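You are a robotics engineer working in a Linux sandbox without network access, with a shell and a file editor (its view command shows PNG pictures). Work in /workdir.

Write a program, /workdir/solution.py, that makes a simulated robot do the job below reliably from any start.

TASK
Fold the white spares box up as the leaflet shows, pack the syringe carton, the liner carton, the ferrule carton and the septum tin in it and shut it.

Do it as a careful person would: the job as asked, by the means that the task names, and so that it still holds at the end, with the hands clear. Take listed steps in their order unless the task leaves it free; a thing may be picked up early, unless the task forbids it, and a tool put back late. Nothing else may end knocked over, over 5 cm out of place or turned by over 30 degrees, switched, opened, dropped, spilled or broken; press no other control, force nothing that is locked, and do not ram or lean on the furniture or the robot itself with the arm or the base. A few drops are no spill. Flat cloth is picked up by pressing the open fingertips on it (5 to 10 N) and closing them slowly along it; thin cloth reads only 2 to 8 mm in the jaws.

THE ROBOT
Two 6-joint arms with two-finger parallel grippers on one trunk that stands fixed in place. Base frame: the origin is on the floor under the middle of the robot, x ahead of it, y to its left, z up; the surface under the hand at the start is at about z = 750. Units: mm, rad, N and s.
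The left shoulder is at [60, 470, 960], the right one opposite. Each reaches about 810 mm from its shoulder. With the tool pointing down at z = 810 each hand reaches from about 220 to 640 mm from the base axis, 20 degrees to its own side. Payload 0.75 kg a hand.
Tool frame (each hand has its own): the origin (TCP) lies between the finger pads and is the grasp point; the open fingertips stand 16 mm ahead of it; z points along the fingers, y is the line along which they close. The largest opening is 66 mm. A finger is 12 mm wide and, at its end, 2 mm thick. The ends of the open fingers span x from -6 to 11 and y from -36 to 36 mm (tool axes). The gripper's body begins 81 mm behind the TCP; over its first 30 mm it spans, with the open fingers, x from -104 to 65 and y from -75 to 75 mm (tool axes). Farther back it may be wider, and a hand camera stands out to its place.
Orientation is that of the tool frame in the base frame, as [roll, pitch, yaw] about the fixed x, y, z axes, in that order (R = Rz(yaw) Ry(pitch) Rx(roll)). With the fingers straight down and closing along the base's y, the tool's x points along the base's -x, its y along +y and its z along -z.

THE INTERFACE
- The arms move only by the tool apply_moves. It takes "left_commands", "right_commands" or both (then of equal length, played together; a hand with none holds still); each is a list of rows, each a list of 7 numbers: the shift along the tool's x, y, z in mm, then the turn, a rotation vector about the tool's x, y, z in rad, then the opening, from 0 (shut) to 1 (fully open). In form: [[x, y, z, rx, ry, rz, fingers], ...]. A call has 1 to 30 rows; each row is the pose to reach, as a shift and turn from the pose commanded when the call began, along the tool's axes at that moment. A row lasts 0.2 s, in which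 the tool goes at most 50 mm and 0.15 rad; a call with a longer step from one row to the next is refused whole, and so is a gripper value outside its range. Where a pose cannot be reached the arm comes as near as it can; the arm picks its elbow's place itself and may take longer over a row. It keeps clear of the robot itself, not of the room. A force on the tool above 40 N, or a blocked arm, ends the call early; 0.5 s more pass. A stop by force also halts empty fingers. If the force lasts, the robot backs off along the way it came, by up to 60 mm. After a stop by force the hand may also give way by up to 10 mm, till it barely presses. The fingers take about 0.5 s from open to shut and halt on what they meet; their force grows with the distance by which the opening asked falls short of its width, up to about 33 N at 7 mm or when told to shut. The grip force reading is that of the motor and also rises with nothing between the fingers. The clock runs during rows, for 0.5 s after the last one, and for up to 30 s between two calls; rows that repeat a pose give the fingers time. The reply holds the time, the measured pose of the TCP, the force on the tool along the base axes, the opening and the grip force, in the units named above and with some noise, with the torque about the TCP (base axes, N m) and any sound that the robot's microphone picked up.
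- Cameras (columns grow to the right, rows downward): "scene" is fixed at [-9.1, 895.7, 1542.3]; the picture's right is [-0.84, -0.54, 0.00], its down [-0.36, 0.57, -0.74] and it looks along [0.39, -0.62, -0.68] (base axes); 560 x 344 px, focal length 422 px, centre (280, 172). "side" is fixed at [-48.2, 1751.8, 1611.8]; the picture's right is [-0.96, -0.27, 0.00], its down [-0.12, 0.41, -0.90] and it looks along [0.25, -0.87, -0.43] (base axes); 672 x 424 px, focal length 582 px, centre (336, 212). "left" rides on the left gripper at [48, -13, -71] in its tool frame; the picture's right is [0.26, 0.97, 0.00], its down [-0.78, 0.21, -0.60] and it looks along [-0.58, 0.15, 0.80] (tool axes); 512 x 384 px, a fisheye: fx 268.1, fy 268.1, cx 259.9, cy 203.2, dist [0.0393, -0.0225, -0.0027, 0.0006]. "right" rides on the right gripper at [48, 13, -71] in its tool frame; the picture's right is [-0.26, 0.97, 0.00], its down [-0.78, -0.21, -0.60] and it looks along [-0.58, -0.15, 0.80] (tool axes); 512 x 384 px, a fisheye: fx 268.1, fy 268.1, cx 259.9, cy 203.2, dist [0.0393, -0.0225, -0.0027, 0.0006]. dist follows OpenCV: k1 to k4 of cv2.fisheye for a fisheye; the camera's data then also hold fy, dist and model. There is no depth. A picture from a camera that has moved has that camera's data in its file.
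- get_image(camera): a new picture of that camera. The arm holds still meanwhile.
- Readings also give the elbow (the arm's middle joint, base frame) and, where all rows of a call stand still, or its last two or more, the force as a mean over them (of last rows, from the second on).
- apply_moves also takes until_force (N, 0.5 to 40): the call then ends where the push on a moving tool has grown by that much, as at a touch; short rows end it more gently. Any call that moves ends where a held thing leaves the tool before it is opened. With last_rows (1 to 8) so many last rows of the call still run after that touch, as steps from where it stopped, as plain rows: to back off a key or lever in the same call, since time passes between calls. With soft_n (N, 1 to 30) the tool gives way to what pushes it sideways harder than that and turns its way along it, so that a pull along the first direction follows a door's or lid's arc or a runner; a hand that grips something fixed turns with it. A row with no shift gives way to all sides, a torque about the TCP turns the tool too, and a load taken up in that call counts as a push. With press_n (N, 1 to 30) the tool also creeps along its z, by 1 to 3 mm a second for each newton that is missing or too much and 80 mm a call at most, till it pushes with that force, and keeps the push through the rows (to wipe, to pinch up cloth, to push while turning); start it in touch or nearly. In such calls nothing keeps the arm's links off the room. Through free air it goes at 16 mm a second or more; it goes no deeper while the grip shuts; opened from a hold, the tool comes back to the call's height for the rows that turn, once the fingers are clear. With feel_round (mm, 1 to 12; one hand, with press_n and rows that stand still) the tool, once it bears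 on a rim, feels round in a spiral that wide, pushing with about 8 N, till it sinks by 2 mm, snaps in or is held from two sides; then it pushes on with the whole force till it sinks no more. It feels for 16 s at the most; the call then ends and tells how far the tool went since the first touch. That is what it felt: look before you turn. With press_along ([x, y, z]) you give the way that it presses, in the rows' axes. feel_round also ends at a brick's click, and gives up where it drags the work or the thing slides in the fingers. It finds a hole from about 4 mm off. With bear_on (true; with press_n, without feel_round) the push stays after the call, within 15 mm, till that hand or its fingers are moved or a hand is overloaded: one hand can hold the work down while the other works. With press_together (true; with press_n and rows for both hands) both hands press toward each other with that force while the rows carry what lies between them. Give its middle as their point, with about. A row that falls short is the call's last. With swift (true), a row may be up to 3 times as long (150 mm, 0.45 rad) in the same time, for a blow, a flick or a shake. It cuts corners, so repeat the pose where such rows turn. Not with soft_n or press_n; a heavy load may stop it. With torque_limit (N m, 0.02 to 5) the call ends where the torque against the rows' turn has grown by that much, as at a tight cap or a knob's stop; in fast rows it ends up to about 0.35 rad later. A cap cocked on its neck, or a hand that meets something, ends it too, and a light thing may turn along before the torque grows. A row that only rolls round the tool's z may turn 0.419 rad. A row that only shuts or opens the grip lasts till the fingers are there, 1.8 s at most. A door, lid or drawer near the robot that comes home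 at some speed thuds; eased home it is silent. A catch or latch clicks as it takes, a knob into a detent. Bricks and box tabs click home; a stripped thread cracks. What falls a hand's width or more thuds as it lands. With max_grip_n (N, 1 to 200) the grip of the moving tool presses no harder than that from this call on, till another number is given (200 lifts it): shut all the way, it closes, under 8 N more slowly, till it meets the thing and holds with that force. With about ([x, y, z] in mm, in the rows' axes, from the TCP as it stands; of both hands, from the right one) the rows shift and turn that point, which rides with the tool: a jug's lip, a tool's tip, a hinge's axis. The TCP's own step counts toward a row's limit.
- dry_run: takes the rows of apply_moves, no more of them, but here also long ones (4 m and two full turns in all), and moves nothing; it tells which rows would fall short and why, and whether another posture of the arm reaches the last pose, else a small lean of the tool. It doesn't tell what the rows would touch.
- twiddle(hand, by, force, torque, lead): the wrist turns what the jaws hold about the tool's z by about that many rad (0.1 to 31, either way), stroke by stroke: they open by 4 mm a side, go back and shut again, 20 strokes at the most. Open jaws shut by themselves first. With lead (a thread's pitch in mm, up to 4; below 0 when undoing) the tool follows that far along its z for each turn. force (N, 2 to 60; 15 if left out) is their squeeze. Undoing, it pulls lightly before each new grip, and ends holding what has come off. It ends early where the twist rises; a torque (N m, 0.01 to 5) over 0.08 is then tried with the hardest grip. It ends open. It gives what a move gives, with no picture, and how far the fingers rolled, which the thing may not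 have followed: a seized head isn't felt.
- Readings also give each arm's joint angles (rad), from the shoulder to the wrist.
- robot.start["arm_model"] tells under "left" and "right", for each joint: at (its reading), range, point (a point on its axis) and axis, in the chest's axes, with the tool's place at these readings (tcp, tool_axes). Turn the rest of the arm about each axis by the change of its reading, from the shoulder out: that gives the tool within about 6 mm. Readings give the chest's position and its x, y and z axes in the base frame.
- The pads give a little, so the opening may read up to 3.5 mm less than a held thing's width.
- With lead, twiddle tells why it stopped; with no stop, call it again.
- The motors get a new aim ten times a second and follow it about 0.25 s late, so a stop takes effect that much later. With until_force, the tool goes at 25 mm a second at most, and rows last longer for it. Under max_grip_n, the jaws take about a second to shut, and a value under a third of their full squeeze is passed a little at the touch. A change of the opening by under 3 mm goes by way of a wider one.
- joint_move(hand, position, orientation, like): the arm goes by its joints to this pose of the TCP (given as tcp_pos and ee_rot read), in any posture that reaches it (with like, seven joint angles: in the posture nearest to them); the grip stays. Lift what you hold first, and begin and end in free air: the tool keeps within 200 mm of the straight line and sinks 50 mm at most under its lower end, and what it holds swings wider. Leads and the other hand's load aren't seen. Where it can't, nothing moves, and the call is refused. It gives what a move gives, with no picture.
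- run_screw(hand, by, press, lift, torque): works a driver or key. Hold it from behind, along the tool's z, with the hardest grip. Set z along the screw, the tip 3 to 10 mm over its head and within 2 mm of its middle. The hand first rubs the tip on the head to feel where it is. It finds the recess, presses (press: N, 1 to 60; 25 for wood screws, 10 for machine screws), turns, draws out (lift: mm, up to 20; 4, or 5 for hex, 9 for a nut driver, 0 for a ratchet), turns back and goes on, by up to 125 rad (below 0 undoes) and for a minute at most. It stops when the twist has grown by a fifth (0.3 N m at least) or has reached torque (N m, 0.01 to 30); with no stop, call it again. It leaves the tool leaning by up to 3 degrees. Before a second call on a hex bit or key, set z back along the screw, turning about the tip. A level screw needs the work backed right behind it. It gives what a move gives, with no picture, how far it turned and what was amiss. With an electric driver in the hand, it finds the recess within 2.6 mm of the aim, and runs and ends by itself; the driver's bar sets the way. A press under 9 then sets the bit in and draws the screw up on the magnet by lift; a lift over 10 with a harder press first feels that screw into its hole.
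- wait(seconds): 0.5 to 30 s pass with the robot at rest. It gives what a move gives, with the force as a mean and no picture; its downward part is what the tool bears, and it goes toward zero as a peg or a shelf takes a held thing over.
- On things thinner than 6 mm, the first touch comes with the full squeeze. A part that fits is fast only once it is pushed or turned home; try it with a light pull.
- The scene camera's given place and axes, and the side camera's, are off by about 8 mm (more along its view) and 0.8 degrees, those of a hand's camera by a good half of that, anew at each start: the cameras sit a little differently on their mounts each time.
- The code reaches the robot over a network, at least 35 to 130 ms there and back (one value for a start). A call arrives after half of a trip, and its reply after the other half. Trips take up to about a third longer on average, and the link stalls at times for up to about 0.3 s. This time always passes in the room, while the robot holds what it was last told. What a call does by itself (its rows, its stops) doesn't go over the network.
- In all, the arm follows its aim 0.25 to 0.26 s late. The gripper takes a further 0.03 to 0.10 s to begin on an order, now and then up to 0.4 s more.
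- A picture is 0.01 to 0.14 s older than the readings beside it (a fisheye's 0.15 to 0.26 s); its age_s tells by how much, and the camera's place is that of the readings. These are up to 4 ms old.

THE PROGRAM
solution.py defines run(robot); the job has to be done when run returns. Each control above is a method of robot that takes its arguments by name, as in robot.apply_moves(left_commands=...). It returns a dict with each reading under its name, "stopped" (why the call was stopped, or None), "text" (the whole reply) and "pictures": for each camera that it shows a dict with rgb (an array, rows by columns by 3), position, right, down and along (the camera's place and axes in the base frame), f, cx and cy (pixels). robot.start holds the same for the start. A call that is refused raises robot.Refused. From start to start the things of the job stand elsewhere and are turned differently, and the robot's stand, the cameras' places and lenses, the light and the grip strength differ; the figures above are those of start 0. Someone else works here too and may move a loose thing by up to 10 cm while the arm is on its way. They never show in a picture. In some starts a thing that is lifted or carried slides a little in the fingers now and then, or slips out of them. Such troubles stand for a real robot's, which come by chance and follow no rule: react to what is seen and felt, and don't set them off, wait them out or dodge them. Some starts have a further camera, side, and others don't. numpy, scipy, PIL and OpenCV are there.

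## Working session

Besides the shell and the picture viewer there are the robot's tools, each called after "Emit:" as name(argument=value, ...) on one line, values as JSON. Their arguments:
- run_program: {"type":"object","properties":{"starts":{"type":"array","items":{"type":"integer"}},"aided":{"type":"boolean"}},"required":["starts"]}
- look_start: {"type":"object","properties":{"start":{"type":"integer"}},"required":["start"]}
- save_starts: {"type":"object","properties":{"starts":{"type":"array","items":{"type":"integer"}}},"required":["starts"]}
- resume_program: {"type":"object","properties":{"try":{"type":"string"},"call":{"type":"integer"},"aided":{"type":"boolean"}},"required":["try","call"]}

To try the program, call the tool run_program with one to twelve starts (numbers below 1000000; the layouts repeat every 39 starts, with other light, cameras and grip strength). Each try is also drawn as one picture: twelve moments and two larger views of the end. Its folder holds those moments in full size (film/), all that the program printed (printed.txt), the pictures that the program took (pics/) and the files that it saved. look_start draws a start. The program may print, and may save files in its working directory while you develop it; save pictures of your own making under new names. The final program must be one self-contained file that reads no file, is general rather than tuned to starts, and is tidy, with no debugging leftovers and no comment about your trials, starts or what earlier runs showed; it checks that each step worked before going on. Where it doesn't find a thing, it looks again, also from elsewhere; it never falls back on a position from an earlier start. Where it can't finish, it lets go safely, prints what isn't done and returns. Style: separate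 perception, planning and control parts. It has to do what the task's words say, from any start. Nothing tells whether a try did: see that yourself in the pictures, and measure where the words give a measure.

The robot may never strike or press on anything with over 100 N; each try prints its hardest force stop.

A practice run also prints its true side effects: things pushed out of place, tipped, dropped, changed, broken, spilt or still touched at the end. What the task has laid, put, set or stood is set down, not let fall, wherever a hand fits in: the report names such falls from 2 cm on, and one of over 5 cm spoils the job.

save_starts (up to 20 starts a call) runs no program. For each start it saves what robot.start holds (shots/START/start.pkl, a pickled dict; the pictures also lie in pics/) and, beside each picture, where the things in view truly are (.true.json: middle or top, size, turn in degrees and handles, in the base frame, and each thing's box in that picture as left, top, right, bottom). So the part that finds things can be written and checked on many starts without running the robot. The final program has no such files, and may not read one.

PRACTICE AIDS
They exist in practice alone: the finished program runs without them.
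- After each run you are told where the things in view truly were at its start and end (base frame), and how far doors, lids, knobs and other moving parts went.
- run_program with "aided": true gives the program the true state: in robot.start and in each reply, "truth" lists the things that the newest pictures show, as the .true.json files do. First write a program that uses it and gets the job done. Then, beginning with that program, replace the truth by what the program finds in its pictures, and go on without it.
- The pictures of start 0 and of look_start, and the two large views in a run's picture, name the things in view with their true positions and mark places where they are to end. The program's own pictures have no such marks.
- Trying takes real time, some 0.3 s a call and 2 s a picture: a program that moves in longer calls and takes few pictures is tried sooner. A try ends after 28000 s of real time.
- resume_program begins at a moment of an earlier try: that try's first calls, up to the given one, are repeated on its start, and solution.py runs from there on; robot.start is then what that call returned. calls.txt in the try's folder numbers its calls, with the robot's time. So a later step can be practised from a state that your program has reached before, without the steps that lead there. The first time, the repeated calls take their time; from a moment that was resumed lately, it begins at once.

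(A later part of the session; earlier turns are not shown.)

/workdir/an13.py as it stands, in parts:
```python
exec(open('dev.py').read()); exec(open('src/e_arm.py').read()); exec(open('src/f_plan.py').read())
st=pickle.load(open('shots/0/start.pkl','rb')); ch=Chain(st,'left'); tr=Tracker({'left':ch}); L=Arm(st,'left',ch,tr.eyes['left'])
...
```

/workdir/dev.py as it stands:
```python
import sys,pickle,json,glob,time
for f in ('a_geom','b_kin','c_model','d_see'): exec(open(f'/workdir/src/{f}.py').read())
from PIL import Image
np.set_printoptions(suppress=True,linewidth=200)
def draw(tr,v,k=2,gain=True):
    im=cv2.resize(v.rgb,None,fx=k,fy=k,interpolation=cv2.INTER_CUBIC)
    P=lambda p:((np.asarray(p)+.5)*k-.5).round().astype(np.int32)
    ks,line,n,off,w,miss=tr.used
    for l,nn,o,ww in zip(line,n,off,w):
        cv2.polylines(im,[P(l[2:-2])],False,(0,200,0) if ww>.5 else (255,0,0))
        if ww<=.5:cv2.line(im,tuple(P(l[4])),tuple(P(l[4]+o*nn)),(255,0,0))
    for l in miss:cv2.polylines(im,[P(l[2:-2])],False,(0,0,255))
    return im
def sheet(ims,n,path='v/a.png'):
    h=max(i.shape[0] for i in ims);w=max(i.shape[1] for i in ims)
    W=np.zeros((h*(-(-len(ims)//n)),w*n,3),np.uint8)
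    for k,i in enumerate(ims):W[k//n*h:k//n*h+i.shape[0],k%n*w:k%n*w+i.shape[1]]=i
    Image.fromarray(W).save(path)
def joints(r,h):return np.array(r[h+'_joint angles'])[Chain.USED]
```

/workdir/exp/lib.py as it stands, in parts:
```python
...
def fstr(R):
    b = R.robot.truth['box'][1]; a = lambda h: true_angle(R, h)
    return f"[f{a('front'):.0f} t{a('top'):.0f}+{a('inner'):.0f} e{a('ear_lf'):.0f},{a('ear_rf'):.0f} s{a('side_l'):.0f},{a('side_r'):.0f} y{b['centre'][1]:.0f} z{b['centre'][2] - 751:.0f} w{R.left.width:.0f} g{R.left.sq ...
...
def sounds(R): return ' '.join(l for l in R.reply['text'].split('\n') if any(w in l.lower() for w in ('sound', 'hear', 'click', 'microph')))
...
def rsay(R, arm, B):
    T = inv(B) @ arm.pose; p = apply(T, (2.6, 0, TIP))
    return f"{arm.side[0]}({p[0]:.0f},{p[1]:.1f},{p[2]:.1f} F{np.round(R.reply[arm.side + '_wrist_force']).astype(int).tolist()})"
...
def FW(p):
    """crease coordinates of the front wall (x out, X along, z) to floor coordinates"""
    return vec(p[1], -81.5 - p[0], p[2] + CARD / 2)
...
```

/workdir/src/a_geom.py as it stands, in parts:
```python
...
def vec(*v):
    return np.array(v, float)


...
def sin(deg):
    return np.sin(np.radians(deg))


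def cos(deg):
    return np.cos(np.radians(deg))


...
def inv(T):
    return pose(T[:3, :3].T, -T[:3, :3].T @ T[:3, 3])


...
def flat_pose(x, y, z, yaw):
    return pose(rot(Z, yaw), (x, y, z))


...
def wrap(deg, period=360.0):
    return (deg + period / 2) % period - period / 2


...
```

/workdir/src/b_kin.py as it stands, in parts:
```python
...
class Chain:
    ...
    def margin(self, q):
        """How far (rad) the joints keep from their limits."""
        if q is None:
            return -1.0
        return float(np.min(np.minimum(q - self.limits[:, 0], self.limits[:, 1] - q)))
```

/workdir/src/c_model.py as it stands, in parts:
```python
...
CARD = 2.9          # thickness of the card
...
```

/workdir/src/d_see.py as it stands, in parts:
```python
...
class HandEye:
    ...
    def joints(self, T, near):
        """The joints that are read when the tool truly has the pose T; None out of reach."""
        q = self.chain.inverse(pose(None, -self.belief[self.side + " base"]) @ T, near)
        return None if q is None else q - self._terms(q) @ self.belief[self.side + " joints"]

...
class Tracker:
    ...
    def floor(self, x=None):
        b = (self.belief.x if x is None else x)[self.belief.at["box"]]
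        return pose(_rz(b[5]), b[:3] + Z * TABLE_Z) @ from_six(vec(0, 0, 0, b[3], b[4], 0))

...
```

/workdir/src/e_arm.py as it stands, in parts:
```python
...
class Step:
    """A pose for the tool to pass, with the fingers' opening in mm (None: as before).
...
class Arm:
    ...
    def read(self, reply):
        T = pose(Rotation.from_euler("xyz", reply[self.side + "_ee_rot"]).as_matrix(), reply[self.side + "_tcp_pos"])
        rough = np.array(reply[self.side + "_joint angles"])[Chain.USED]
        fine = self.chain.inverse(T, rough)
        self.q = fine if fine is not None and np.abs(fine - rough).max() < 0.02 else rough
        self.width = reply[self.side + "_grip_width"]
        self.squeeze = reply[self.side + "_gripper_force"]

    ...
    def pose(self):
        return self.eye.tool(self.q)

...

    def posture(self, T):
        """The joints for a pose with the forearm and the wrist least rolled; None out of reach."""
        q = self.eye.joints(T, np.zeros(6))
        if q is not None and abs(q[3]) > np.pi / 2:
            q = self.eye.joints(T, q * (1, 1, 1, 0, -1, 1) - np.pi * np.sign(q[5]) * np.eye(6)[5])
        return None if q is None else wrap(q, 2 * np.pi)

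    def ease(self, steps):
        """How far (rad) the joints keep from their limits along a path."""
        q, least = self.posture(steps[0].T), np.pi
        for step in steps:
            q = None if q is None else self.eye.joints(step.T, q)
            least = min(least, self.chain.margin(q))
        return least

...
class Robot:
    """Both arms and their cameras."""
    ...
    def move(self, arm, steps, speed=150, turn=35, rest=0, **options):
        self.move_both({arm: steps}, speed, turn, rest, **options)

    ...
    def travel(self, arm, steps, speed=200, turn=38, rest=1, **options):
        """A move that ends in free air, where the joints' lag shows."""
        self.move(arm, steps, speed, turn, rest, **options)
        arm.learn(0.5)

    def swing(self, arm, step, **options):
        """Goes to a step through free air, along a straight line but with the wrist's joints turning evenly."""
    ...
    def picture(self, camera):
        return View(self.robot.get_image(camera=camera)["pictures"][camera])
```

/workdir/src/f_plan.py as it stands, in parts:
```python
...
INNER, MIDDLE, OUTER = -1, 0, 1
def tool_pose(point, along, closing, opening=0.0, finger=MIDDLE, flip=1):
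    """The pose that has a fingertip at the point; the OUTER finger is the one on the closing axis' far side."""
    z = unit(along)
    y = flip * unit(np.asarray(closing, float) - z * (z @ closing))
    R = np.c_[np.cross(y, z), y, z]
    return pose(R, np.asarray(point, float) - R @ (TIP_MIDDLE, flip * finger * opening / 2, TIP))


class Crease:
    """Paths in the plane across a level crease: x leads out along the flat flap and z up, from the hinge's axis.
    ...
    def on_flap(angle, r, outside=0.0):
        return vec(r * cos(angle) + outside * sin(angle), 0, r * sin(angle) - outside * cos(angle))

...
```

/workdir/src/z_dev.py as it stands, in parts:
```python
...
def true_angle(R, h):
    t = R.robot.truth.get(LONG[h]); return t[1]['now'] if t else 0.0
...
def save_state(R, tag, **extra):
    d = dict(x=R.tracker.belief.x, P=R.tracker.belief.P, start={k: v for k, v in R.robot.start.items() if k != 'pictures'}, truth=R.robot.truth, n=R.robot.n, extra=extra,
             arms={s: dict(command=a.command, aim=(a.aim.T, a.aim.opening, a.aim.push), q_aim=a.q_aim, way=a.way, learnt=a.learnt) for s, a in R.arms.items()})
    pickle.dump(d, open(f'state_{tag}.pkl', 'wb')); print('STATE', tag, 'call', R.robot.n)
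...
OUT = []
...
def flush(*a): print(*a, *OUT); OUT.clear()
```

```bash
cd /workdir && cat >> exp/lib.py <<'EOF'
def notch(R, XR=-55, XL=45, tau=-45, lean=16, zo=40, push=10):
    tr, L, Rt = R.tracker, R.left, R.right; B = tr.floor(); f0 = true_angle(R, 'front')
    pin = lambda z, N=0: Step(B @ tool_pose((XL, 10, CARD + z), (-.2, -.3, -1), Y, 20, flip=1), 20, N)
    R.swing(L, pin(90)); R.travel(L, [pin(7)], speed=100); R.move(L, [pin(0, 12)], speed=25, rest=1); OUT.append(rsay(R, L, B))
    a = vec(0, -sin(tau), -cos(tau)); c = vec(0, -cos(tau), sin(tau)); a = a * cos(lean) + X * sin(lean)
    def rt(p, w, N=0, ex=0): return Step(B @ tool_pose(FW(p + XR * Y), a, c, w, OUTER, flip=1), w - ex, N)
    on = lambda f, out=2.5: Crease.on_flap(f, zo, out)
    T = rt(on(90), 20).T; OUT.append(f"x{(inv(B) @ T)[:3, 0].round(1)} ease {Rt.ease([rt(on(f0), 66), rt(on(90), 20)]):.2f}")
    back = vec(-sin(tau), 0, cos(tau))
    R.swing(Rt, rt(on(f0, 9) + 45 * back, 60)); R.travel(Rt, [rt(on(f0, 9), 60)], speed=60); OUT.append(fstr(R) + rsay(R, Rt, B))
    for part in ((f0, (f0 + 90) / 2), (80, 90)):
        R.move(Rt, [rt(on(f), 60) for f in part], speed=40, rest=1); OUT.append(f"{part[-1]}" + fstr(R) + rsay(R, Rt, B))
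    for w in (40, 26, 19):
        R.move(Rt, [rt(on(90), w)], speed=30, rest=1); OUT.append(f"w{w}" + fstr(R) + f"{Rt.width} g{Rt.squeeze}")
    R.move(Rt, [rt(on(90), 17, push, 1)], speed=30, rest=2); OUT.append(f"N" + fstr(R) + f"{Rt.width} g{Rt.squeeze}" + rsay(R, Rt, B))
    flush(); return B, rt, on
def v_close(R, B, XL=48, z=22):
    L = R.left; lean = (-.36, 0, -1)
    v = lambda y, z, w, N=0: Step(B @ tool_pose((XL, y, z), lean, Y, flip=1), w, N)
    R.move(L, [Step(pose(None, 75 * Z) @ L.aim.T, 20)]); OUT.append(fstr(R))
    R.swing(L, v(-57, 85, 66)); R.travel(L, [v(-57, z, 66)], speed=70); OUT.append(fstr(R))
    R.move(L, [v(-70, z, 34), v(-78, z, 16)], speed=30, rest=1); OUT.append(fstr(R))
    R.move(L, [v(-78.1, z, 9, 2)], rest=3); OUT.append(fstr(R)); flush()
    return v
EOF
cat > exp/e29.py <<'EOF'
RESUME = '/workdir/runs/044_start0/state_cal.pkl'
def experiment(R):
    tr, L, Rt = R.tracker, R.left, R.right; flip = R.extra['flip']
    R.travel(Rt, [Step(pose(None, (0, -60, 30)) @ Rt.aim.T)])
    B, rt, on = notch(R); save_state(R, 'notch', flip=flip)
    v = v_close(R, B); save_state(R, 'v', flip=flip)
    R.move(L, [v(-78.1, 22, 11.5, 2)], rest=2); OUT.append(fstr(R))
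    for k, N in enumerate((12, 17, 22, 28)):
        R.move(Rt, [rt(on(90), 16 - k, N, 1)], speed=20, rest=2); OUT.append(f"N{N}" + fstr(R) + f"{Rt.width} g{Rt.squeeze}" + rsay(R, Rt, B) + sounds(R))
    flush(); R.picture('left'); save_state(R, 'home', flip=flip)
    R.move(Rt, [rt(on(90, 6), 40)], rest=1); R.move(Rt, [rt(on(90, 6) + vec(35, 0, 35), 40)]); OUT.append(fstr(R))
    R.move(L, [v(-78, 22, 50)], rest=2); R.move(L, [v(-78, 100, 50)]); OUT.append(fstr(R)); flush()
    save_state(R, 'end', flip=flip)
EOF
./mk e29; python3 mock.py 0 2>&1 | grep -v "big joint"; cat /tmp/mock_start0/more.txt | cut -c1-300
```

```text
ok
mock end 42 s 28 calls
l(40,11.6,-2.8 F[0, 0, 0]) x[ 1.  -0.2  0.2] ease 0.32 [f49 t0+68 e87,87 s83,83 y247 z0 w20 g0 F0]r(-55,-91.2,50.8 F[0, 0, 0]) 69.4[f49 t0+68 e87,87 s83,83 y247 z0 w20 g0 F0]r(-55,-75.6,61.3 F[0, 0, 0]) 90[f49 t0+68 e87,87 s83,83 y247 z0 w20 g0 F0]r(-55,-61.8,64.7 F[0, 0, 0]) w40[f49 t0+68 e87,87 s8
STATE notch call 384
[f49 t0+68 e87,87 s83,83 y247 z0 w20 g0 F0] [f49 t0+68 e87,87 s83,83 y247 z0 w66 g0 F0] [f49 t0+68 e87,87 s83,83 y247 z0 w16 g0 F0] [f49 t0+68 e87,87 s83,83 y247 z0 w9 g0 F0]
STATE v call 389
[f49 t0+68 e87,87 s83,83 y247 z0 w12 g0 F0] N12[f49 t0+68 e87,87 s83,83 y247 z0 w12 g0 F0]15.0 g0.0r(-56,-84.0,32.7 F[0, 0, 0]) N17[f49 t0+68 e87,87 s83,83 y247 z0 w12 g0 F0]14.0 g0.0r(-58,-86.8,26.0 F[0, 0, 0]) N22[f49 t0+68 e87,87 s83,83 y247 z0 w12 g0 F0]13.0 g0.0r(-59,-89.6,19.4 F[0, 0, 0]) N28[
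STATE home call 395
[f49 t0+68 e87,87 s83,83 y247 z0 w12 g0 F0] [f49 t0+68 e87,87 s83,83 y247 z0 w50 g0 F0]
STATE end call 399
```

Emit:
resume_program(try="044_start0", call=371, aided=true)

```text
start 0: the program ran to its end; ended at 747 s after 19 calls; force stops 0; side effects: spares roll is still touched; spares inner is still touched; spares right front ear is still touched; picture: runs/045_start0/film.png
truly, at the start (base frame, mm): white spares box middle [412.0, 257.0, 751.0], turned 0.0 degrees; syringe carton middle [466.0, -183.0, 764.0], turned -121.0 degrees; white spares box inside top [412.0, 259.0, 753.0], turned 0.0 degrees; liner carton middle [404.0, -131.0, 763.0], turned -126.0 degrees; ferrule carton middle [351.0, -59.0, 763.0], turned -119.0 degrees; septum tin middle [304.0, -132.0, 764.0], turned -123.0 degrees; grey picking tray middle [392.0, -135.0, 756.0], turned -123.0 degrees; white spares box left side middle [294.0, 257.0, 751.0], turned to 0.0 degrees (shut 90.0, open 0.0); white spares box front wall middle [413.0, 149.0, 751.0], turned to -0.0 degrees (shut 90.0, open 0.0); white spares box left front ear middle [295.0, 149.0, 751.0], turned to -0.0 degrees (shut 90.0, open 0.0); white spares box wall top middle [413.0, 119.0, 751.0], turned to -0.0 degrees (shut 90.0, open 0.0); white spares box inner wall middle [413.0, 90.0, 751.0], turned to -0.0 degrees (shut 90.0, open 0.0); white spares box back wall middle [412.0, 366.0, 751.0], turned to -0.0 degrees (shut 90.0, open 0.0); white spares box left back ear middle [294.0, 364.0, 751.0], turned to 0.0 degrees (shut 90.0, open 0.0); headspace cap middle [605.0, -64.0, 821.0], turned -90.0 degrees; white spares box right side middle [530.0, 258.0, 751.0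], turned to 0.0 degrees (shut 90.0, open 0.0)
truly, at the end (base frame, mm): white spares box middle [371.0, 261.0, 756.0], turned 0.0 degrees; syringe carton middle [466.0, -183.0, 764.0], turned -121.0 degrees; white spares box inside top [371.0, 262.0, 757.0], turned 0.0 degrees; liner carton middle [404.0, -131.0, 763.0], turned -126.0 degrees; ferrule carton middle [351.0, -59.0, 763.0], turned -119.0 degrees; septum tin middle [304.0, -132.0, 764.0], turned -123.0 degrees; white spares box left front ear middle [305.0, 174.0, 781.0], turned to 76.8 degrees (shut 90.0, open 0.0); white spares box right front ear middle [437.0, 174.0, 781.0], turned to 75.5 degrees (shut 90.0, open 0.0); white spares box inner wall middle [371.0, 149.0, 795.0], turned to 115.5 degrees (shut 90.0, open 0.0); white spares box wall top middle [371.0, 130.0, 779.0], turned to 2.5 degrees (shut 90.0, open 0.0); white spares box front wall middle [371.0, 156.0, 764.0], turned to 31.9 degrees (shut 90.0, open 0.0); white spares box right side middle [465.0, 259.0, 782.0], turned to 83.7 degrees (shut 90.0, open 0.0); white spares box left side middle [277.0, 259.0, 782.0], turned to 84.1 degrees (shut 90.0, open 0.0); vial cap middle [604.0, 157.0, 782.0], turned -90.0 degrees; vial cap middle [604.0, 200.0, 782.0], turned -90.0 degrees; sample vial middle [604.0, 200.0, 768.0], turned -90.0 degrees
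truly, parts that move: white spares box left side turns from 90 (shut) to 0 (open) degrees: 0 at the start, 0 to 84.2 on the way, 84.1 at the end; white spares box front wall turns from 90 (shut) to 0 (open) degrees: -0 at the start, -0 to 71.5 on the way, 31.9 at the end; white spares box left front ear turns from 90 (shut) to 0 (open) degrees: -0 at the start, -0 to 87 on the way, 76.8 at the end; white spares box wall top turns from 90 (shut) to 0 (open) degrees: -0 at the start, -8.1 to 3 on the way, 2.5 at the end; white spares box inner wall turns from 90 (shut) to 0 (open) degrees: -0 at the start, -0 to 116.8 on the way, 115.5 at the end; white spares box back wall turns from 90 (shut) to 0 (open) degrees: -0 at the start, -0 to 0.1 on the way, 0 at the end; white spares box left back ear turns from 90 (shut) to 0 (open) degrees: 0 at the start, 0 to 76.6 on the way, 76.6 at the end; white spares box right side turns from 90 (shut) to 0 (open) degrees: 0 at the start, 0 to 83.7 on the way, 83.7 at the end
```

```bash
cd /workdir; cat $(ls -d runs/* | tail -1)/more.txt
```

```text
l(43,10.2,6.2 F[-12, 6, 18]) x[ 1.  -0.2  0.2] ease 0.32 [f53 t3+104 e87,87 s83,83 y247 z0 w19 g0 F19]r(-56,-92.3,47.3 F[-8, -14, 6]) 69.4[f61 t1+80 e87,87 s83,83 y247 z0 w19 g0 F18]r(-56,-79.1,54.7 F[-6, -19, 3]) 90[f72 t-5+76 e87,87 s83,83 y251 z0 w20 g0 F17]r(-56,-66.0,57.9 F[-9, -28, 8]) w40[f44 t-8+111 e87,87 s83,83 y257 z0 w20 g0 F18]51.0 g32.4 w26[f40 t-6+112 e87,87 s83,83 y257 z0 w20 g0 F18]51.0 g31.5 w19[f38 t-4+112 e87,87 s83,83 y257 z0 w20 g0 F17]51.0 g31.6 N[f34 t0+113 e83,87 s83,83 y256 z0 w20 g1 F16]50.9 g30.1r(-60,-81.8,36.3 F[-2, 1, 5])
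STATE notch call 384
[f33 t0+113 e82,87 s83,83 y256 z1 w20 g0 F-8] [f29 t2+117 e74,87 s84,83 y257 z1 w66 g1 F27] [f30 t2+117 e76,77 s84,83 y261 z3 w21 g20 F27] [f30 t2+117 e77,78 s84,83 y261 z4 w21 g32 F30]
STATE v call 389
TROUBLE left hand out of reach, approached as far as the arm can: row 1 (row 1: the arm can't take that pose from this posture; short by 0.0 mm and 0.07 rad)
```

```bash
cd /workdir && python3 - <<'EOF'
s=open('exp/lib.py').read()
i=s.rindex('def notch'); j=s.rindex('def v_close')
n=s[i:j].replace("tau=-45, lean=16, zo=40","tau=-50, lean=16, zo=46").replace("rt(on(f0, 9) + 45 * back, 60)","rt(on(f0, 5) + 50 * back, 66)").replace("rt(on(f0, 9), 60)","rt(on(f0, 5), 66)").replace("rt(on(f), 60)","rt(on(f), 66)")
n=n.replace("""    for w in (40, 26, 19):
        R.move(Rt, [rt(on(90), w)]""","""    on = lambda f, out=2.5, r=42: Crease.on_flap(f, r, out)
    for w in (45, 30, 19):
        R.move(Rt, [rt(on(90, r=42 + (w - 19) / 8), w)]""")
open('exp/lib.py','w').write(s[:i]+n+s[j:])
EOF
./mk e29
```

```text
ok
```

Emit:
resume_program(try="044_start0", call=371, aided=true)

```text
start 0: the program ran to its end; ended at 720 s after 5 calls; force stops 0; side effects: spares is still touched; picture: runs/046_start0/film.png
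truly, at the start (base frame, mm): white spares box middle [412.0, 257.0, 751.0], turned 0.0 degrees; syringe carton middle [466.0, -183.0, 764.0], turned -121.0 degrees; white spares box inside top [412.0, 259.0, 753.0], turned 0.0 degrees; liner carton middle [404.0, -131.0, 763.0], turned -126.0 degrees; ferrule carton middle [351.0, -59.0, 763.0], turned -119.0 degrees; septum tin middle [304.0, -132.0, 764.0], turned -123.0 degrees; grey picking tray middle [392.0, -135.0, 756.0], turned -123.0 degrees; white spares box left side middle [294.0, 257.0, 751.0], turned to 0.0 degrees (shut 90.0, open 0.0); white spares box front wall middle [413.0, 149.0, 751.0], turned to -0.0 degrees (shut 90.0, open 0.0); white spares box left front ear middle [295.0, 149.0, 751.0], turned to -0.0 degrees (shut 90.0, open 0.0); white spares box wall top middle [413.0, 119.0, 751.0], turned to -0.0 degrees (shut 90.0, open 0.0); white spares box inner wall middle [413.0, 90.0, 751.0], turned to -0.0 degrees (shut 90.0, open 0.0); white spares box back wall middle [412.0, 366.0, 751.0], turned to -0.0 degrees (shut 90.0, open 0.0); white spares box left back ear middle [294.0, 364.0, 751.0], turned to 0.0 degrees (shut 90.0, open 0.0); headspace cap middle [605.0, -64.0, 821.0], turned -90.0 degrees; white spares box right side middle [530.0, 258.0, 751.0], turned to 0.0 degrees (shut 90.0, open 0.0)
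truly, at the end (base frame, mm): white spares box middle [372.0, 247.0, 751.0], turned 1.0 degrees; syringe carton middle [466.0, -183.0, 764.0], turned -121.0 degrees; white spares box inside top [372.0, 249.0, 753.0], turned 1.0 degrees; liner carton middle [404.0, -131.0, 763.0], turned -126.0 degrees; ferrule carton middle [351.0, -59.0, 763.0], turned -119.0 degrees; septum tin middle [304.0, -132.0, 764.0], turned -123.0 degrees; white spares box right side middle [467.0, 249.0, 778.0], turned to 83.2 degrees (shut 90.0, open 0.0); white spares box right back ear middle [436.0, 330.0, 781.0], turned to 83.4 degrees (shut 90.0, open 0.0); white spares box inner wall middle [375.0, 138.0, 820.0], turned to 68.2 degrees (shut 90.0, open 0.0); white spares box wall top middle [375.0, 128.0, 794.0], turned to 0.3 degrees (shut 90.0, open 0.0); white spares box left front ear middle [309.0, 166.0, 781.0], turned to 86.6 degrees (shut 90.0, open 0.0); white spares box right front ear middle [440.0, 169.0, 781.0], turned to 86.7 degrees (shut 90.0, open 0.0); white spares box back wall middle [370.0, 355.0, 751.0], turned to 0.1 degrees (shut 90.0, open 0.0); white spares box front wall middle [374.0, 148.0, 772.0], turned to 48.8 degrees (shut 90.0, open 0.0); white spares box left back ear middle [304.0, 331.0, 781.0], turned to 76.6 degrees (shut 90.0, open 0.0); white spares box left side middle [278.0, 245.0, 778.0], turned to 83.2 degrees (shut 90.0, open 0.0)
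truly, parts that move: white spares box left side turns from 90 (shut) to 0 (open) degrees: 0 at the start, 0 to 83.2 on the way, 83.2 at the end; white spares box front wall turns from 90 (shut) to 0 (open) degrees: -0 at the start, -0 to 48.8 on the way, 48.8 at the end; white spares box left front ear turns from 90 (shut) to 0 (open) degrees: -0 at the start, -0 to 86.6 on the way, 86.6 at the end; white spares box wall top turns from 90 (shut) to 0 (open) degrees: -0 at the start, -0 to 0.3 on the way, 0.3 at the end; white spares box inner wall turns from 90 (shut) to 0 (open) degrees: -0 at the start, -0 to 68.2 on the way, 68.2 at the end; white spares box back wall turns from 90 (shut) to 0 (open) degrees: -0 at the start, -0 to 0.1 on the way, 0.1 at the end; white spares box left back ear turns from 90 (shut) to 0 (open) degrees: 0 at the start, 0 to 76.6 on the way, 76.6 at the end; white spares box right side turns from 90 (shut) to 0 (open) degrees: 0 at the start, 0 to 83.2 on the way, 83.2 at the end
```

```bash
cd /workdir; cat $(ls -d runs/* | tail -1)/more.txt
```

```text
TROUBLE the right arm cannot reach [314. 125. 830.]
```

```bash
cd /workdir && cat > q1.py <<'EOF'
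exec(open('/workdir/dev.py').read())
for f in ('e_arm','f_plan'): exec(open(f'/workdir/src/{f}.py').read())
st=pickle.load(open('shots/0/start.pkl','rb'))
class Rb: start=st
R=Robot(Rb); Rt=R.right; print(Rt.chain.limits.round(2).T)
for by in (200,230,260):
  B=flat_pose(372,by,750,0)
  for tau,lean in ((-45,16),(-50,16),(-45,0),(-40,10),(-55,16)):
    a = vec(0, -sin(tau), -cos(tau)); c = vec(0, -cos(tau), sin(tau)); a = a * cos(lean) + X * sin(lean)
    out=[]
    for p,w in (((-55,-150,75),66),((-55,-115,35),66),((-55,-83,47),66),((-55,-83,43),17)):
        q=Rt.posture(B@tool_pose(p,a,c,w,OUTER,1)); out.append(None if q is None else q.round(2).tolist())
    print(by,tau,lean,*out)
EOF
python3 q1.py
```

```text
[[-3.05 -1.82  0.03 -3.05 -1.83 -3.05]
 [ 3.05  1.22  3.11  3.05  2.2   3.05]]
200 -45 16 [1.11, 0.56, 1.69, 0.65, 0.09, -2.53] [1.15, 0.72, 1.54, 0.46, 0.06, -2.33] [1.17, 0.78, 1.38, 0.06, 0.16, -1.9] [1.16, 0.78, 1.47, 0.25, 0.08, -2.11]
200 -50 16 [1.1, 0.55, 1.76, -0.92, -0.11, -0.95] [1.13, 0.71, 1.61, -0.65, -0.1, -1.2] [1.16, 0.76, 1.45, 1.06, 0.05, -2.89] [1.15, 0.77, 1.53, -0.67, -0.08, -1.17]
200 -45 0 [0.99, 0.61, 1.57, 1.01, 0.47, -2.96] [1.03, 0.77, 1.42, 1.01, 0.44, -2.94] [1.06, 0.83, 1.25, 0.82, 0.49, -2.71] [1.05, 0.82, 1.35, 0.97, 0.44, -2.88]
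200 -40 10 [1.08, 0.58, 1.59, 0.5, 0.3, -2.42] [1.12, 0.75, 1.43, 0.45, 0.28, -2.35] [1.14, 0.81, 1.25, 0.28, 0.38, -2.16] [1.13, 0.8, 1.36, 0.4, 0.3, -2.29]
200 -55 16 [1.09, 0.55, 1.82, -0.55, -0.24, -1.31] [1.12, 0.71, 1.66, -0.41, -0.24, -1.43] [1.15, 0.76, 1.52, -0.53, -0.14, -1.28] [1.14, 0.78, 1.58, -0.38, -0.22, -1.44]
230 -45 16 [1.14, 0.63, 1.56, 0.23, 0.14, -2.1] [1.17, 0.8, 1.39, 0.08, 0.14, -1.92] [1.2, 0.87, 1.2, -0.03, 0.25, -1.81] [1.18, 0.85, 1.3, 0.01, 0.16, -1.85]
230 -50 16 [1.13, 0.62, 1.63, -1.49, -0.07, -0.36] [1.16, 0.78, 1.46, -1.41, -0.04, -0.42] [1.18, 0.84, 1.29, 0.2, 0.11, -2.02] [1.17, 0.85, 1.37, 1.05, 0.04, -2.87]
230 -45 0 [1.03, 0.68, 1.44, 0.9, 0.49, -2.81] [1.06, 0.84, 1.26, 0.87, 0.47, -2.76] [1.09, 0.92, 1.06, 0.69, 0.54, -2.54] [1.08, 0.91, 1.17, 0.82, 0.48, -2.7]
230 -40 10 [1.11, 0.66, 1.44, 0.37, 0.36, -2.27] [1.14, 0.83, 1.27, 0.31, 0.35, -2.19] [1.17, 0.91, 1.05, 0.2, 0.47, -2.06] [1.15, 0.88, 1.19, 0.27, 0.38, -2.14]
230 -55 16 [1.12, 0.61, 1.69, -0.6, -0.17, -1.23] [1.15, 0.78, 1.52, -0.45, -0.16, -1.36] [1.18, 0.83, 1.36, -0.92, -0.06, -0.88] [1.16, 0.85, 1.43, -0.45, -0.13, -1.35]
260 -45 16 [1.17, 0.71, 1.41, 0.06, 0.21, -1.91] [1.19, 0.88, 1.21, -0.03, 0.22, -1.81] [1.21, 0.97, 0.99, -0.06, 0.36, -1.76] [1.2, 0.95, 1.11, -0.05, 0.26, -1.78]
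260 -50 16 [1.16, 0.69, 1.49, 0.61, 0.08, -2.44] [1.18, 0.86, 1.3, 0.29, 0.08, -2.1] [1.21, 0.94, 1.09, 0.03, 0.2, -1.83] [1.2, 0.93, 1.2, 0.13, 0.11, -1.93]
260 -45 0 [1.06, 0.76, 1.28, 0.78, 0.52, -2.66] [1.09, 0.94, 1.08, 0.72, 0.52, -2.58] [1.11, 1.04, 0.82, 0.56, 0.63, -2.38] [1.1, 1.01, 0.97, 0.67, 0.54, -2.51]
260 -40 10 [1.14, 0.74, 1.28, 0.27, 0.42, -2.15] [1.16, 0.92, 1.07, 0.21, 0.44, -2.07] [1.19, 1.04, 0.8, 0.14, 0.59, -1.98] [1.17, 0.99, 0.97, 0.19, 0.48, -2.04]
260 -55 16 [1.14, 0.68, 1.55, -0.77, -0.11, -1.04] [1.17, 0.85, 1.37, -0.66, -0.08, -1.14] [1.2, 0.92, 1.18, 0.52, 0.06, -2.3] [1.19, 0.93, 1.26, -0.88, -0.05, -0.9]
```

```bash
cd /workdir && sed -i 's/for tau,lean in .*/for tau,lean in ((-50,30),(-50,36),(-45,34),(-50,0)):/' q1.py && python3 q1.py && sed -i 's/tau=-50, lean=16, zo=46/tau=-48, lean=34, zo=46/' exp/lib.py && ./mk e29 && python3 mock.py 0 2>&1 | tail -3
```

```text
[[-3.05 -1.82  0.03 -3.05 -1.83 -3.05]
 [ 3.05  1.22  3.11  3.05  2.2   3.05]]
200 -50 30 [1.22, 0.57, 1.78, 0.97, -0.29, -2.76] [1.24, 0.74, 1.62, 1.01, -0.31, -2.77] [1.27, 0.79, 1.46, 1.37, -0.29, -3.14] [1.26, 0.8, 1.53, 1.09, -0.31, -2.85]
200 -50 36 [1.27, 0.59, 1.77, 1.12, -0.43, -2.86] [1.29, 0.76, 1.6, 1.15, -0.44, -2.88] [1.31, 0.81, 1.44, 1.41, -0.42, 3.14] [1.3, 0.83, 1.51, 1.21, -0.44, -2.94]
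200 -45 34 [1.26, 0.59, 1.72, 1.41, -0.37, 3.08] [1.28, 0.76, 1.55, 1.43, -0.38, 3.07] [1.3, 0.82, 1.38, -1.42, 0.4, -0.37] [1.29, 0.82, 1.47, 1.5, -0.39, 3.01]
200 -50 0 [0.98, 0.6, 1.64, 1.31, 0.46, 3.02] [1.02, 0.76, 1.49, 1.34, 0.43, 3.01] [1.05, 0.81, 1.33, 1.13, 0.44, -3.01] [1.03, 0.82, 1.41, 1.3, 0.42, 3.07]
230 -50 30 [1.24, 0.64, 1.65, 1.22, -0.28, -3.0] [1.26, 0.81, 1.47, 1.28, -0.29, -3.04] [1.28, 0.87, 1.29, -1.46, 0.3, -0.31] [1.27, 0.87, 1.37, 1.38, -0.29, -3.14]
230 -50 36 [1.29, 0.66, 1.63, 1.29, -0.42, -3.04] [1.31, 0.84, 1.44, 1.34, -0.43, -3.08] [1.32, 0.9, 1.26, -1.52, 0.43, -0.23] [1.32, 0.9, 1.34, 1.42, -0.43, 3.13]
230 -45 34 [1.28, 0.66, 1.57, -1.53, 0.38, -0.26] [1.3, 0.84, 1.39, -1.49, 0.39, -0.3] [1.32, 0.91, 1.19, -1.21, 0.43, -0.59] [1.31, 0.9, 1.3, -1.42, 0.4, -0.37]
230 -50 0 [1.01, 0.66, 1.51, 1.19, 0.45, -3.11] [1.05, 0.83, 1.34, 1.18, 0.43, -3.08] [1.08, 0.9, 1.16, 0.96, 0.46, -2.81] [1.06, 0.89, 1.25, 1.13, 0.42, -3.01]
260 -50 30 [1.26, 0.71, 1.5, 1.5, -0.28, 3.01] [1.28, 0.89, 1.3, -1.55, 0.29, -0.21] [1.3, 0.97, 1.09, -1.16, 0.34, -0.62] [1.29, 0.96, 1.19, -1.43, 0.3, -0.33]
260 -50 36 [1.3, 0.74, 1.48, 1.48, -0.42, 3.05] [1.32, 0.92, 1.27, 1.56, -0.43, 2.98] [1.34, 1.0, 1.05, -1.3, 0.46, -0.47] [1.33, 0.99, 1.15, -1.49, 0.44, -0.26]
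260 -45 34 [1.3, 0.74, 1.42, -1.34, 0.4, -0.46] [1.32, 0.93, 1.2, -1.27, 0.42, -0.53] [1.33, 1.02, 0.97, -1.01, 0.5, -0.81] [1.32, 0.99, 1.1, -1.19, 0.44, -0.61]
260 -50 0 [1.04, 0.74, 1.36, 1.06, 0.46, -2.94] [1.08, 0.91, 1.17, 1.01, 0.44, -2.87] [1.1, 1.0, 0.95, 0.79, 0.51, -2.6] [1.09, 0.98, 1.06, 0.94, 0.46, -2.78]
ok
mock end 38 s 27 calls
```

Emit:
resume_program(try="044_start0", call=371, aided=true)

```text
start 0: the program ran to its end; ended at 720 s after 6 calls; force stops 0; side effects: spares is still touched; picture: runs/047_start0/film.png
truly, at the start (base frame, mm): white spares box middle [412.0, 257.0, 751.0], turned 0.0 degrees; syringe carton middle [466.0, -183.0, 764.0], turned -121.0 degrees; white spares box inside top [412.0, 259.0, 753.0], turned 0.0 degrees; liner carton middle [404.0, -131.0, 763.0], turned -126.0 degrees; ferrule carton middle [351.0, -59.0, 763.0], turned -119.0 degrees; septum tin middle [304.0, -132.0, 764.0], turned -123.0 degrees; grey picking tray middle [392.0, -135.0, 756.0], turned -123.0 degrees; white spares box left side middle [294.0, 257.0, 751.0], turned to 0.0 degrees (shut 90.0, open 0.0); white spares box front wall middle [413.0, 149.0, 751.0], turned to -0.0 degrees (shut 90.0, open 0.0); white spares box left front ear middle [295.0, 149.0, 751.0], turned to -0.0 degrees (shut 90.0, open 0.0); white spares box wall top middle [413.0, 119.0, 751.0], turned to -0.0 degrees (shut 90.0, open 0.0); white spares box inner wall middle [413.0, 90.0, 751.0], turned to -0.0 degrees (shut 90.0, open 0.0); white spares box back wall middle [412.0, 366.0, 751.0], turned to -0.0 degrees (shut 90.0, open 0.0); white spares box left back ear middle [294.0, 364.0, 751.0], turned to 0.0 degrees (shut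 90.0, open 0.0); headspace cap middle [605.0, -64.0, 821.0], turned -90.0 degrees; white spares box right side middle [530.0, 258.0, 751.0], turned to 0.0 degrees (shut 90.0, open 0.0)
truly, at the end (base frame, mm): white spares box middle [372.0, 247.0, 751.0], turned 1.0 degrees; syringe carton middle [466.0, -183.0, 764.0], turned -121.0 degrees; white spares box inside top [372.0, 249.0, 753.0], turned 1.0 degrees; liner carton middle [404.0, -131.0, 763.0], turned -126.0 degrees; ferrule carton middle [351.0, -59.0, 763.0], turned -119.0 degrees; septum tin middle [304.0, -132.0, 764.0], turned -123.0 degrees; white spares box right side middle [467.0, 249.0, 778.0], turned to 83.2 degrees (shut 90.0, open 0.0); white spares box right back ear middle [436.0, 330.0, 781.0], turned to 83.4 degrees (shut 90.0, open 0.0); white spares box left front ear middle [308.0, 166.0, 781.0], turned to 86.6 degrees (shut 90.0, open 0.0); white spares box inner wall middle [374.0, 138.0, 820.0], turned to 68.2 degrees (shut 90.0, open 0.0); white spares box wall top middle [375.0, 129.0, 794.0], turned to 0.3 degrees (shut 90.0, open 0.0); white spares box front wall middle [374.0, 148.0, 772.0], turned to 48.8 degrees (shut 90.0, open 0.0); white spares box right front ear middle [439.0, 169.0, 781.0], turned to 86.7 degrees (shut 90.0, open 0.0); white spares box back wall middle [370.0, 356.0, 751.0], turned to 0.1 degrees (shut 90.0, open 0.0); white spares box left back ear middle [304.0, 331.0, 781.0], turned to 76.6 degrees (shut 90.0, open 0.0); white spares box left side middle [277.0, 245.0, 778.0], turned to 83.2 degrees (shut 90.0, open 0.0)
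truly, parts that move: white spares box left side turns from 90 (shut) to 0 (open) degrees: 0 at the start, 0 to 83.2 on the way, 83.2 at the end; white spares box front wall turns from 90 (shut) to 0 (open) degrees: -0 at the start, -0 to 48.8 on the way, 48.8 at the end; white spares box left front ear turns from 90 (shut) to 0 (open) degrees: -0 at the start, -0 to 86.6 on the way, 86.6 at the end; white spares box wall top turns from 90 (shut) to 0 (open) degrees: -0 at the start, -0 to 0.3 on the way, 0.3 at the end; white spares box inner wall turns from 90 (shut) to 0 (open) degrees: -0 at the start, -0 to 68.2 on the way, 68.2 at the end; white spares box back wall turns from 90 (shut) to 0 (open) degrees: -0 at the start, -0 to 0.1 on the way, 0.1 at the end; white spares box left back ear turns from 90 (shut) to 0 (open) degrees: 0 at the start, 0 to 76.6 on the way, 76.6 at the end; white spares box right side turns from 90 (shut) to 0 (open) degrees: 0 at the start, 0 to 83.2 on the way, 83.2 at the end
```

```bash
cd /workdir; cat $(ls -d runs/* | tail -1)/more.txt
```

```text
TROUBLE right hand out of reach, approached as far as the arm can: row 3 (row 3: the arm would meet the robot's body; short by 9.0 mm and 0.0 rad)
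```

View /workdir/runs/045_start0/film.png

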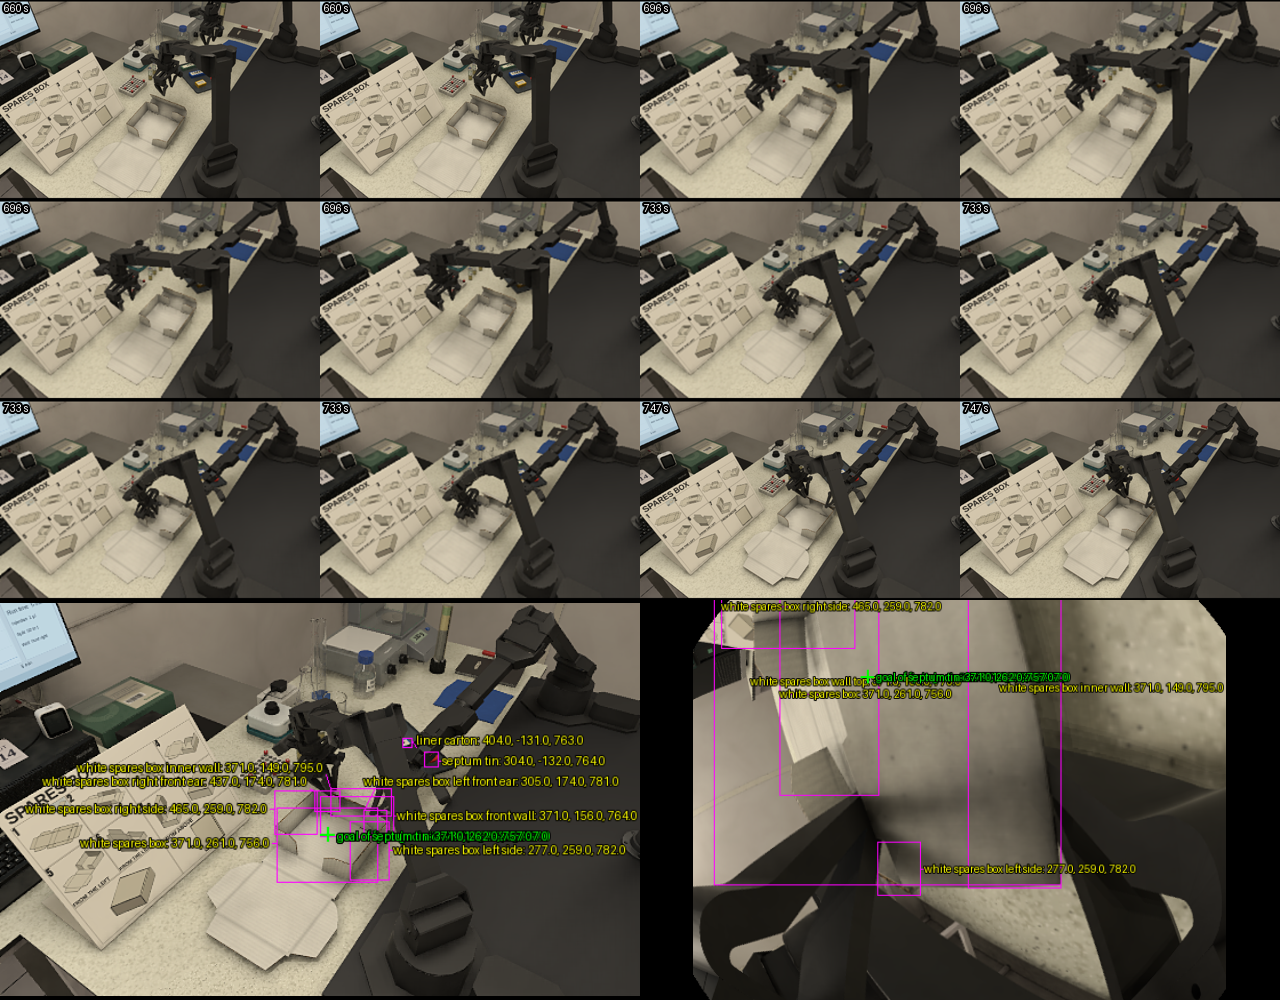

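```bash
cd /workdir && python3 - <<'EOF'
import pickle,numpy as np
np.set_printoptions(suppress=True,linewidth=200)
log=pickle.load(open('runs/047_start0/log.pkl','rb'))
for k,a,r in log[-3:]:
    print(k,{x:(len(v) if hasattr(v,'__len__') else v) for x,v in a.items()}); print(r['right_tcp_pos'],r['right_joint angles'],r['left_tcp_pos'],r['left_joint angles'],r['left_elbow'],r['right_elbow'])
print(log[-1][2]['text'])
log=pickle.load(open('runs/045_start0/log.pkl','rb'))
for k,a,r in log[-2:]:
    print(r['right_tcp_pos'],r['right_joint angles'],r['left_tcp_pos'],r['left_joint angles'])
EOF
```

```text
apply_moves {'left_commands': 4}
[316.5, 51.6, 894.0] [1.1, 0.485, 0.0, 1.62, 0.127, 0.326, 2.583] [421.8, 263.4, 770.2] [0.358, 0.586, 0.0, 1.801, 0.457, 0.859, 0.12] [262.7, 392.5, 1179.0] [148.5, -295.9, 1200.2]
apply_moves {'right_commands': 23}
[308.7, 106.1, 846.9] [1.267, 0.707, 0.0, 1.553, 1.396, -0.339, 3.03] [421.9, 263.4, 770.1] [0.358, 0.586, 0.0, 1.801, 0.457, 0.859, 0.124] [262.7, 392.5, 1179.0] [131.1, -240.6, 1151.6]
apply_moves {'right_commands': 6}
[307.9, 121.9, 832.9] [1.278, 0.777, 0.0, 1.477, 1.419, -0.344, 3.021] [422.0, 263.4, 770.1] [0.358, 0.586, 0.0, 1.801, 0.457, 0.859, 0.124] [262.7, 392.5, 1179.0] [134.5, -227.2, 1132.5]
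clock: 720.3
left_tcp_pos: [422.0, 263.4, 770.1]
left_ee_rot: [-2.852, -0.188, -3.082]
left_wrist_force: [-2.1, 3.7, 17.8]
left_wrist_torque: [0.13, 0.1, -0.03]
left_grip_width: 19.4
left_gripper_force: 0.0
left_joint angles: [0.358, 0.586, 0.0, 1.801, 0.457, 0.859, 0.124]
left_elbow: [262.7, 392.5, 1179.0]
right_tcp_pos: [307.9, 121.9, 832.9]
right_ee_rot: [-2.223, -0.424, -0.398]
right_wrist_force: [-2.4, -12.7, 5.3]
right_wrist_torque: [-0.01, 0.15, 0.28]
right_grip_width: 65.9
right_gripper_force: 0.0
right_joint angles: [1.278, 0.777, 0.0, 1.477, 1.419, -0.344, 3.021]
right_elbow: [134.5, -227.2, 1132.5]
right hand out of reach, approached as far as the arm can: row 3 (row 3: the arm would meet the robot's body; short by 9.0 mm and 0.0 rad)
right joints allow a turn about the tool's z of: [0.0, 0.0]
chest position: [-0.3, -0.3, 959.9]
chest axes: [[1.0, 0.0, 0.0003], [0.0, 1.0, 0.0001], [-0.0003, -0.0001, 1.0]]
stops so far: 1, the hardest at 40 N
[308.4, 150.6, 789.7] [1.183, 0.922, 0.0, 1.223, 0.093, 0.208, -2.012] [435.8, 162.5, 810.7] [0.599, 0.794, 0.0, 1.215, 0.22, 1.365, 0.574]
[308.4, 151.5, 790.6] [1.185, 0.923, 0.0, 1.222, 0.094, 0.208, -2.007] [435.9, 161.4, 812.5] [0.597, 0.791, 0.0, 1.215, 0.227, 1.363, 0.571]
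```

```bash
cd /workdir && python3 - <<'EOF'
s=open('src/e_arm.py').read()
i=s.index('    def posture'); j=s.index('    def ease')
s=s[:i]+'''    def posture(self, T):
        """The joints for a pose, with the forearm little rolled and the wrist off its limits; None out of reach."""
        q = self.eye.joints(T, np.zeros(6))
        if q is None:
            return None
        flipped = self.eye.joints(T, q * (1, 1, 1, 1, -1, 1) - np.pi * np.sign(q) * (0, 0, 0, 1, 0, 1))
        return max((wrap(p, 2 * np.pi) for p in (q, flipped)), key=lambda p: min(self.chain.margin(p), 0.5) - 0.25 * abs(p[3]))

'''+s[j:]
open('src/e_arm.py','w').write(s)
EOF
python3 q1.py | cut -c1-190; ./mk e29 && python3 mock.py 0 2>&1 | tail -3
```

```text
[[-3.05 -1.82  0.03 -3.05 -1.83 -3.05]
 [ 3.05  1.22  3.11  3.05  2.2   3.05]]
200 -50 30 [1.22, 0.57, 1.78, 0.97, -0.29, -2.76] [1.24, 0.74, 1.62, 1.01, -0.31, -2.77] [1.27, 0.79, 1.46, -1.77, 0.29, 0.0] [1.26, 0.8, 1.53, 1.09, -0.31, -2.85]
200 -50 36 [1.27, 0.59, 1.77, -2.02, 0.43, 0.28] [1.29, 0.76, 1.6, -1.99, 0.44, 0.26] [1.31, 0.81, 1.44, -1.74, 0.42, -0.0] [1.3, 0.83, 1.51, -1.93, 0.44, 0.2]
200 -45 34 [1.26, 0.59, 1.72, -1.73, 0.37, -0.06] [1.28, 0.76, 1.55, -1.71, 0.38, -0.07] [1.3, 0.82, 1.38, -1.42, 0.4, -0.37] [1.29, 0.82, 1.47, -1.64, 0.39, -0.13]
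200 -50 0 [0.98, 0.6, 1.64, -1.83, -0.46, -0.12] [1.02, 0.76, 1.49, -1.8, -0.43, -0.13] [1.05, 0.81, 1.33, -2.01, -0.44, 0.13] [1.03, 0.82, 1.41, -1.84, -0.42, -0.08]
230 -50 30 [1.24, 0.64, 1.65, -1.92, 0.28, 0.15] [1.26, 0.81, 1.47, -1.86, 0.29, 0.1] [1.28, 0.87, 1.29, -1.46, 0.3, -0.31] [1.27, 0.87, 1.37, -1.76, 0.29, 0.0]
230 -50 36 [1.29, 0.66, 1.63, -1.85, 0.42, 0.1] [1.31, 0.84, 1.44, -1.8, 0.43, 0.06] [1.32, 0.9, 1.26, -1.52, 0.43, -0.23] [1.32, 0.9, 1.34, -1.72, 0.43, -0.01]
230 -45 34 [1.28, 0.66, 1.57, -1.53, 0.38, -0.26] [1.3, 0.84, 1.39, -1.49, 0.39, -0.3] [1.32, 0.91, 1.19, -1.21, 0.43, -0.59] [1.31, 0.9, 1.3, -1.42, 0.4, -0.37]
230 -50 0 [1.01, 0.66, 1.51, -1.95, -0.45, 0.03] [1.05, 0.83, 1.34, -1.96, -0.43, 0.06] [1.08, 0.9, 1.16, 0.96, 0.46, -2.81] [1.06, 0.89, 1.25, -2.01, -0.42, 0.14]
260 -50 30 [1.26, 0.71, 1.5, -1.64, 0.28, -0.13] [1.28, 0.89, 1.3, -1.55, 0.29, -0.21] [1.3, 0.97, 1.09, -1.16, 0.34, -0.62] [1.29, 0.96, 1.19, -1.43, 0.3, -0.33]
260 -50 36 [1.3, 0.74, 1.48, -1.66, 0.42, -0.09] [1.32, 0.92, 1.27, -1.58, 0.43, -0.16] [1.34, 1.0, 1.05, -1.3, 0.46, -0.47] [1.33, 0.99, 1.15, -1.49, 0.44, -0.26]
260 -45 34 [1.3, 0.74, 1.42, -1.34, 0.4, -0.46] [1.32, 0.93, 1.2, -1.27, 0.42, -0.53] [1.33, 1.02, 0.97, -1.01, 0.5, -0.81] [1.32, 0.99, 1.1, -1.19, 0.44, -0.61]
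260 -50 0 [1.04, 0.74, 1.36, -2.08, -0.46, 0.2] [1.08, 0.91, 1.17, 1.01, 0.44, -2.87] [1.1, 1.0, 0.95, 0.79, 0.51, -2.6] [1.09, 0.98, 1.06, 0.94, 0.46, -2.78]
ok
mock end 44 s 28 calls
```

Emit:
resume_program(try="044_start0", call=371, aided=true)

```text
start 0: the program ran to its end; ended at 726 s after 7 calls; force stops 0; side effects: spares is still touched; picture: runs/048_start0/film.png
truly, at the start (base frame, mm): white spares box middle [412.0, 257.0, 751.0], turned 0.0 degrees; syringe carton middle [466.0, -183.0, 764.0], turned -121.0 degrees; white spares box inside top [412.0, 259.0, 753.0], turned 0.0 degrees; liner carton middle [404.0, -131.0, 763.0], turned -126.0 degrees; ferrule carton middle [351.0, -59.0, 763.0], turned -119.0 degrees; septum tin middle [304.0, -132.0, 764.0], turned -123.0 degrees; grey picking tray middle [392.0, -135.0, 756.0], turned -123.0 degrees; white spares box left side middle [294.0, 257.0, 751.0], turned to 0.0 degrees (shut 90.0, open 0.0); white spares box front wall middle [413.0, 149.0, 751.0], turned to -0.0 degrees (shut 90.0, open 0.0); white spares box left front ear middle [295.0, 149.0, 751.0], turned to -0.0 degrees (shut 90.0, open 0.0); white spares box wall top middle [413.0, 119.0, 751.0], turned to -0.0 degrees (shut 90.0, open 0.0); white spares box inner wall middle [413.0, 90.0, 751.0], turned to -0.0 degrees (shut 90.0, open 0.0); white spares box back wall middle [412.0, 366.0, 751.0], turned to -0.0 degrees (shut 90.0, open 0.0); white spares box left back ear middle [294.0, 364.0, 751.0], turned to 0.0 degrees (shut 90.0, open 0.0); headspace cap middle [605.0, -64.0, 821.0], turned -90.0 degrees; white spares box right side middle [530.0, 258.0, 751.0], turned to 0.0 degrees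 (shut 90.0, open 0.0)
truly, at the end (base frame, mm): white spares box middle [372.0, 247.0, 751.0], turned 1.0 degrees; syringe carton middle [466.0, -183.0, 764.0], turned -121.0 degrees; white spares box inside top [372.0, 249.0, 753.0], turned 1.0 degrees; liner carton middle [404.0, -131.0, 763.0], turned -126.0 degrees; ferrule carton middle [351.0, -59.0, 763.0], turned -119.0 degrees; septum tin middle [304.0, -132.0, 764.0], turned -123.0 degrees; white spares box right side middle [467.0, 249.0, 778.0], turned to 83.2 degrees (shut 90.0, open 0.0); white spares box right back ear middle [436.0, 330.0, 781.0], turned to 83.4 degrees (shut 90.0, open 0.0); white spares box inner wall middle [375.0, 138.0, 820.0], turned to 68.2 degrees (shut 90.0, open 0.0); white spares box left front ear middle [308.0, 166.0, 781.0], turned to 86.6 degrees (shut 90.0, open 0.0); white spares box wall top middle [375.0, 128.0, 794.0], turned to 0.3 degrees (shut 90.0, open 0.0); white spares box front wall middle [374.0, 148.0, 772.0], turned to 48.8 degrees (shut 90.0, open 0.0); white spares box right front ear middle [439.0, 169.0, 781.0], turned to 86.7 degrees (shut 90.0, open 0.0); white spares box back wall middle [370.0, 355.0, 751.0], turned to 0.1 degrees (shut 90.0, open 0.0); white spares box left back ear middle [304.0, 331.0, 781.0], turned to 76.6 degrees (shut 90.0, open 0.0); white spares box left side middle [278.0, 245.0, 778.0], turned to 83.2 degrees (shut 90.0, open 0.0)
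truly, parts that move: white spares box left side turns from 90 (shut) to 0 (open) degrees: 0 at the start, 0 to 83.2 on the way, 83.2 at the end; white spares box front wall turns from 90 (shut) to 0 (open) degrees: -0 at the start, -0 to 48.8 on the way, 48.8 at the end; white spares box left front ear turns from 90 (shut) to 0 (open) degrees: -0 at the start, -0 to 86.6 on the way, 86.6 at the end; white spares box wall top turns from 90 (shut) to 0 (open) degrees: -0 at the start, -0 to 0.3 on the way, 0.3 at the end; white spares box inner wall turns from 90 (shut) to 0 (open) degrees: -0 at the start, -0 to 68.2 on the way, 68.2 at the end; white spares box back wall turns from 90 (shut) to 0 (open) degrees: -0 at the start, -0 to 0.1 on the way, 0.1 at the end; white spares box left back ear turns from 90 (shut) to 0 (open) degrees: 0 at the start, 0 to 76.6 on the way, 76.6 at the end; white spares box right side turns from 90 (shut) to 0 (open) degrees: 0 at the start, 0 to 83.2 on the way, 83.2 at the end
```

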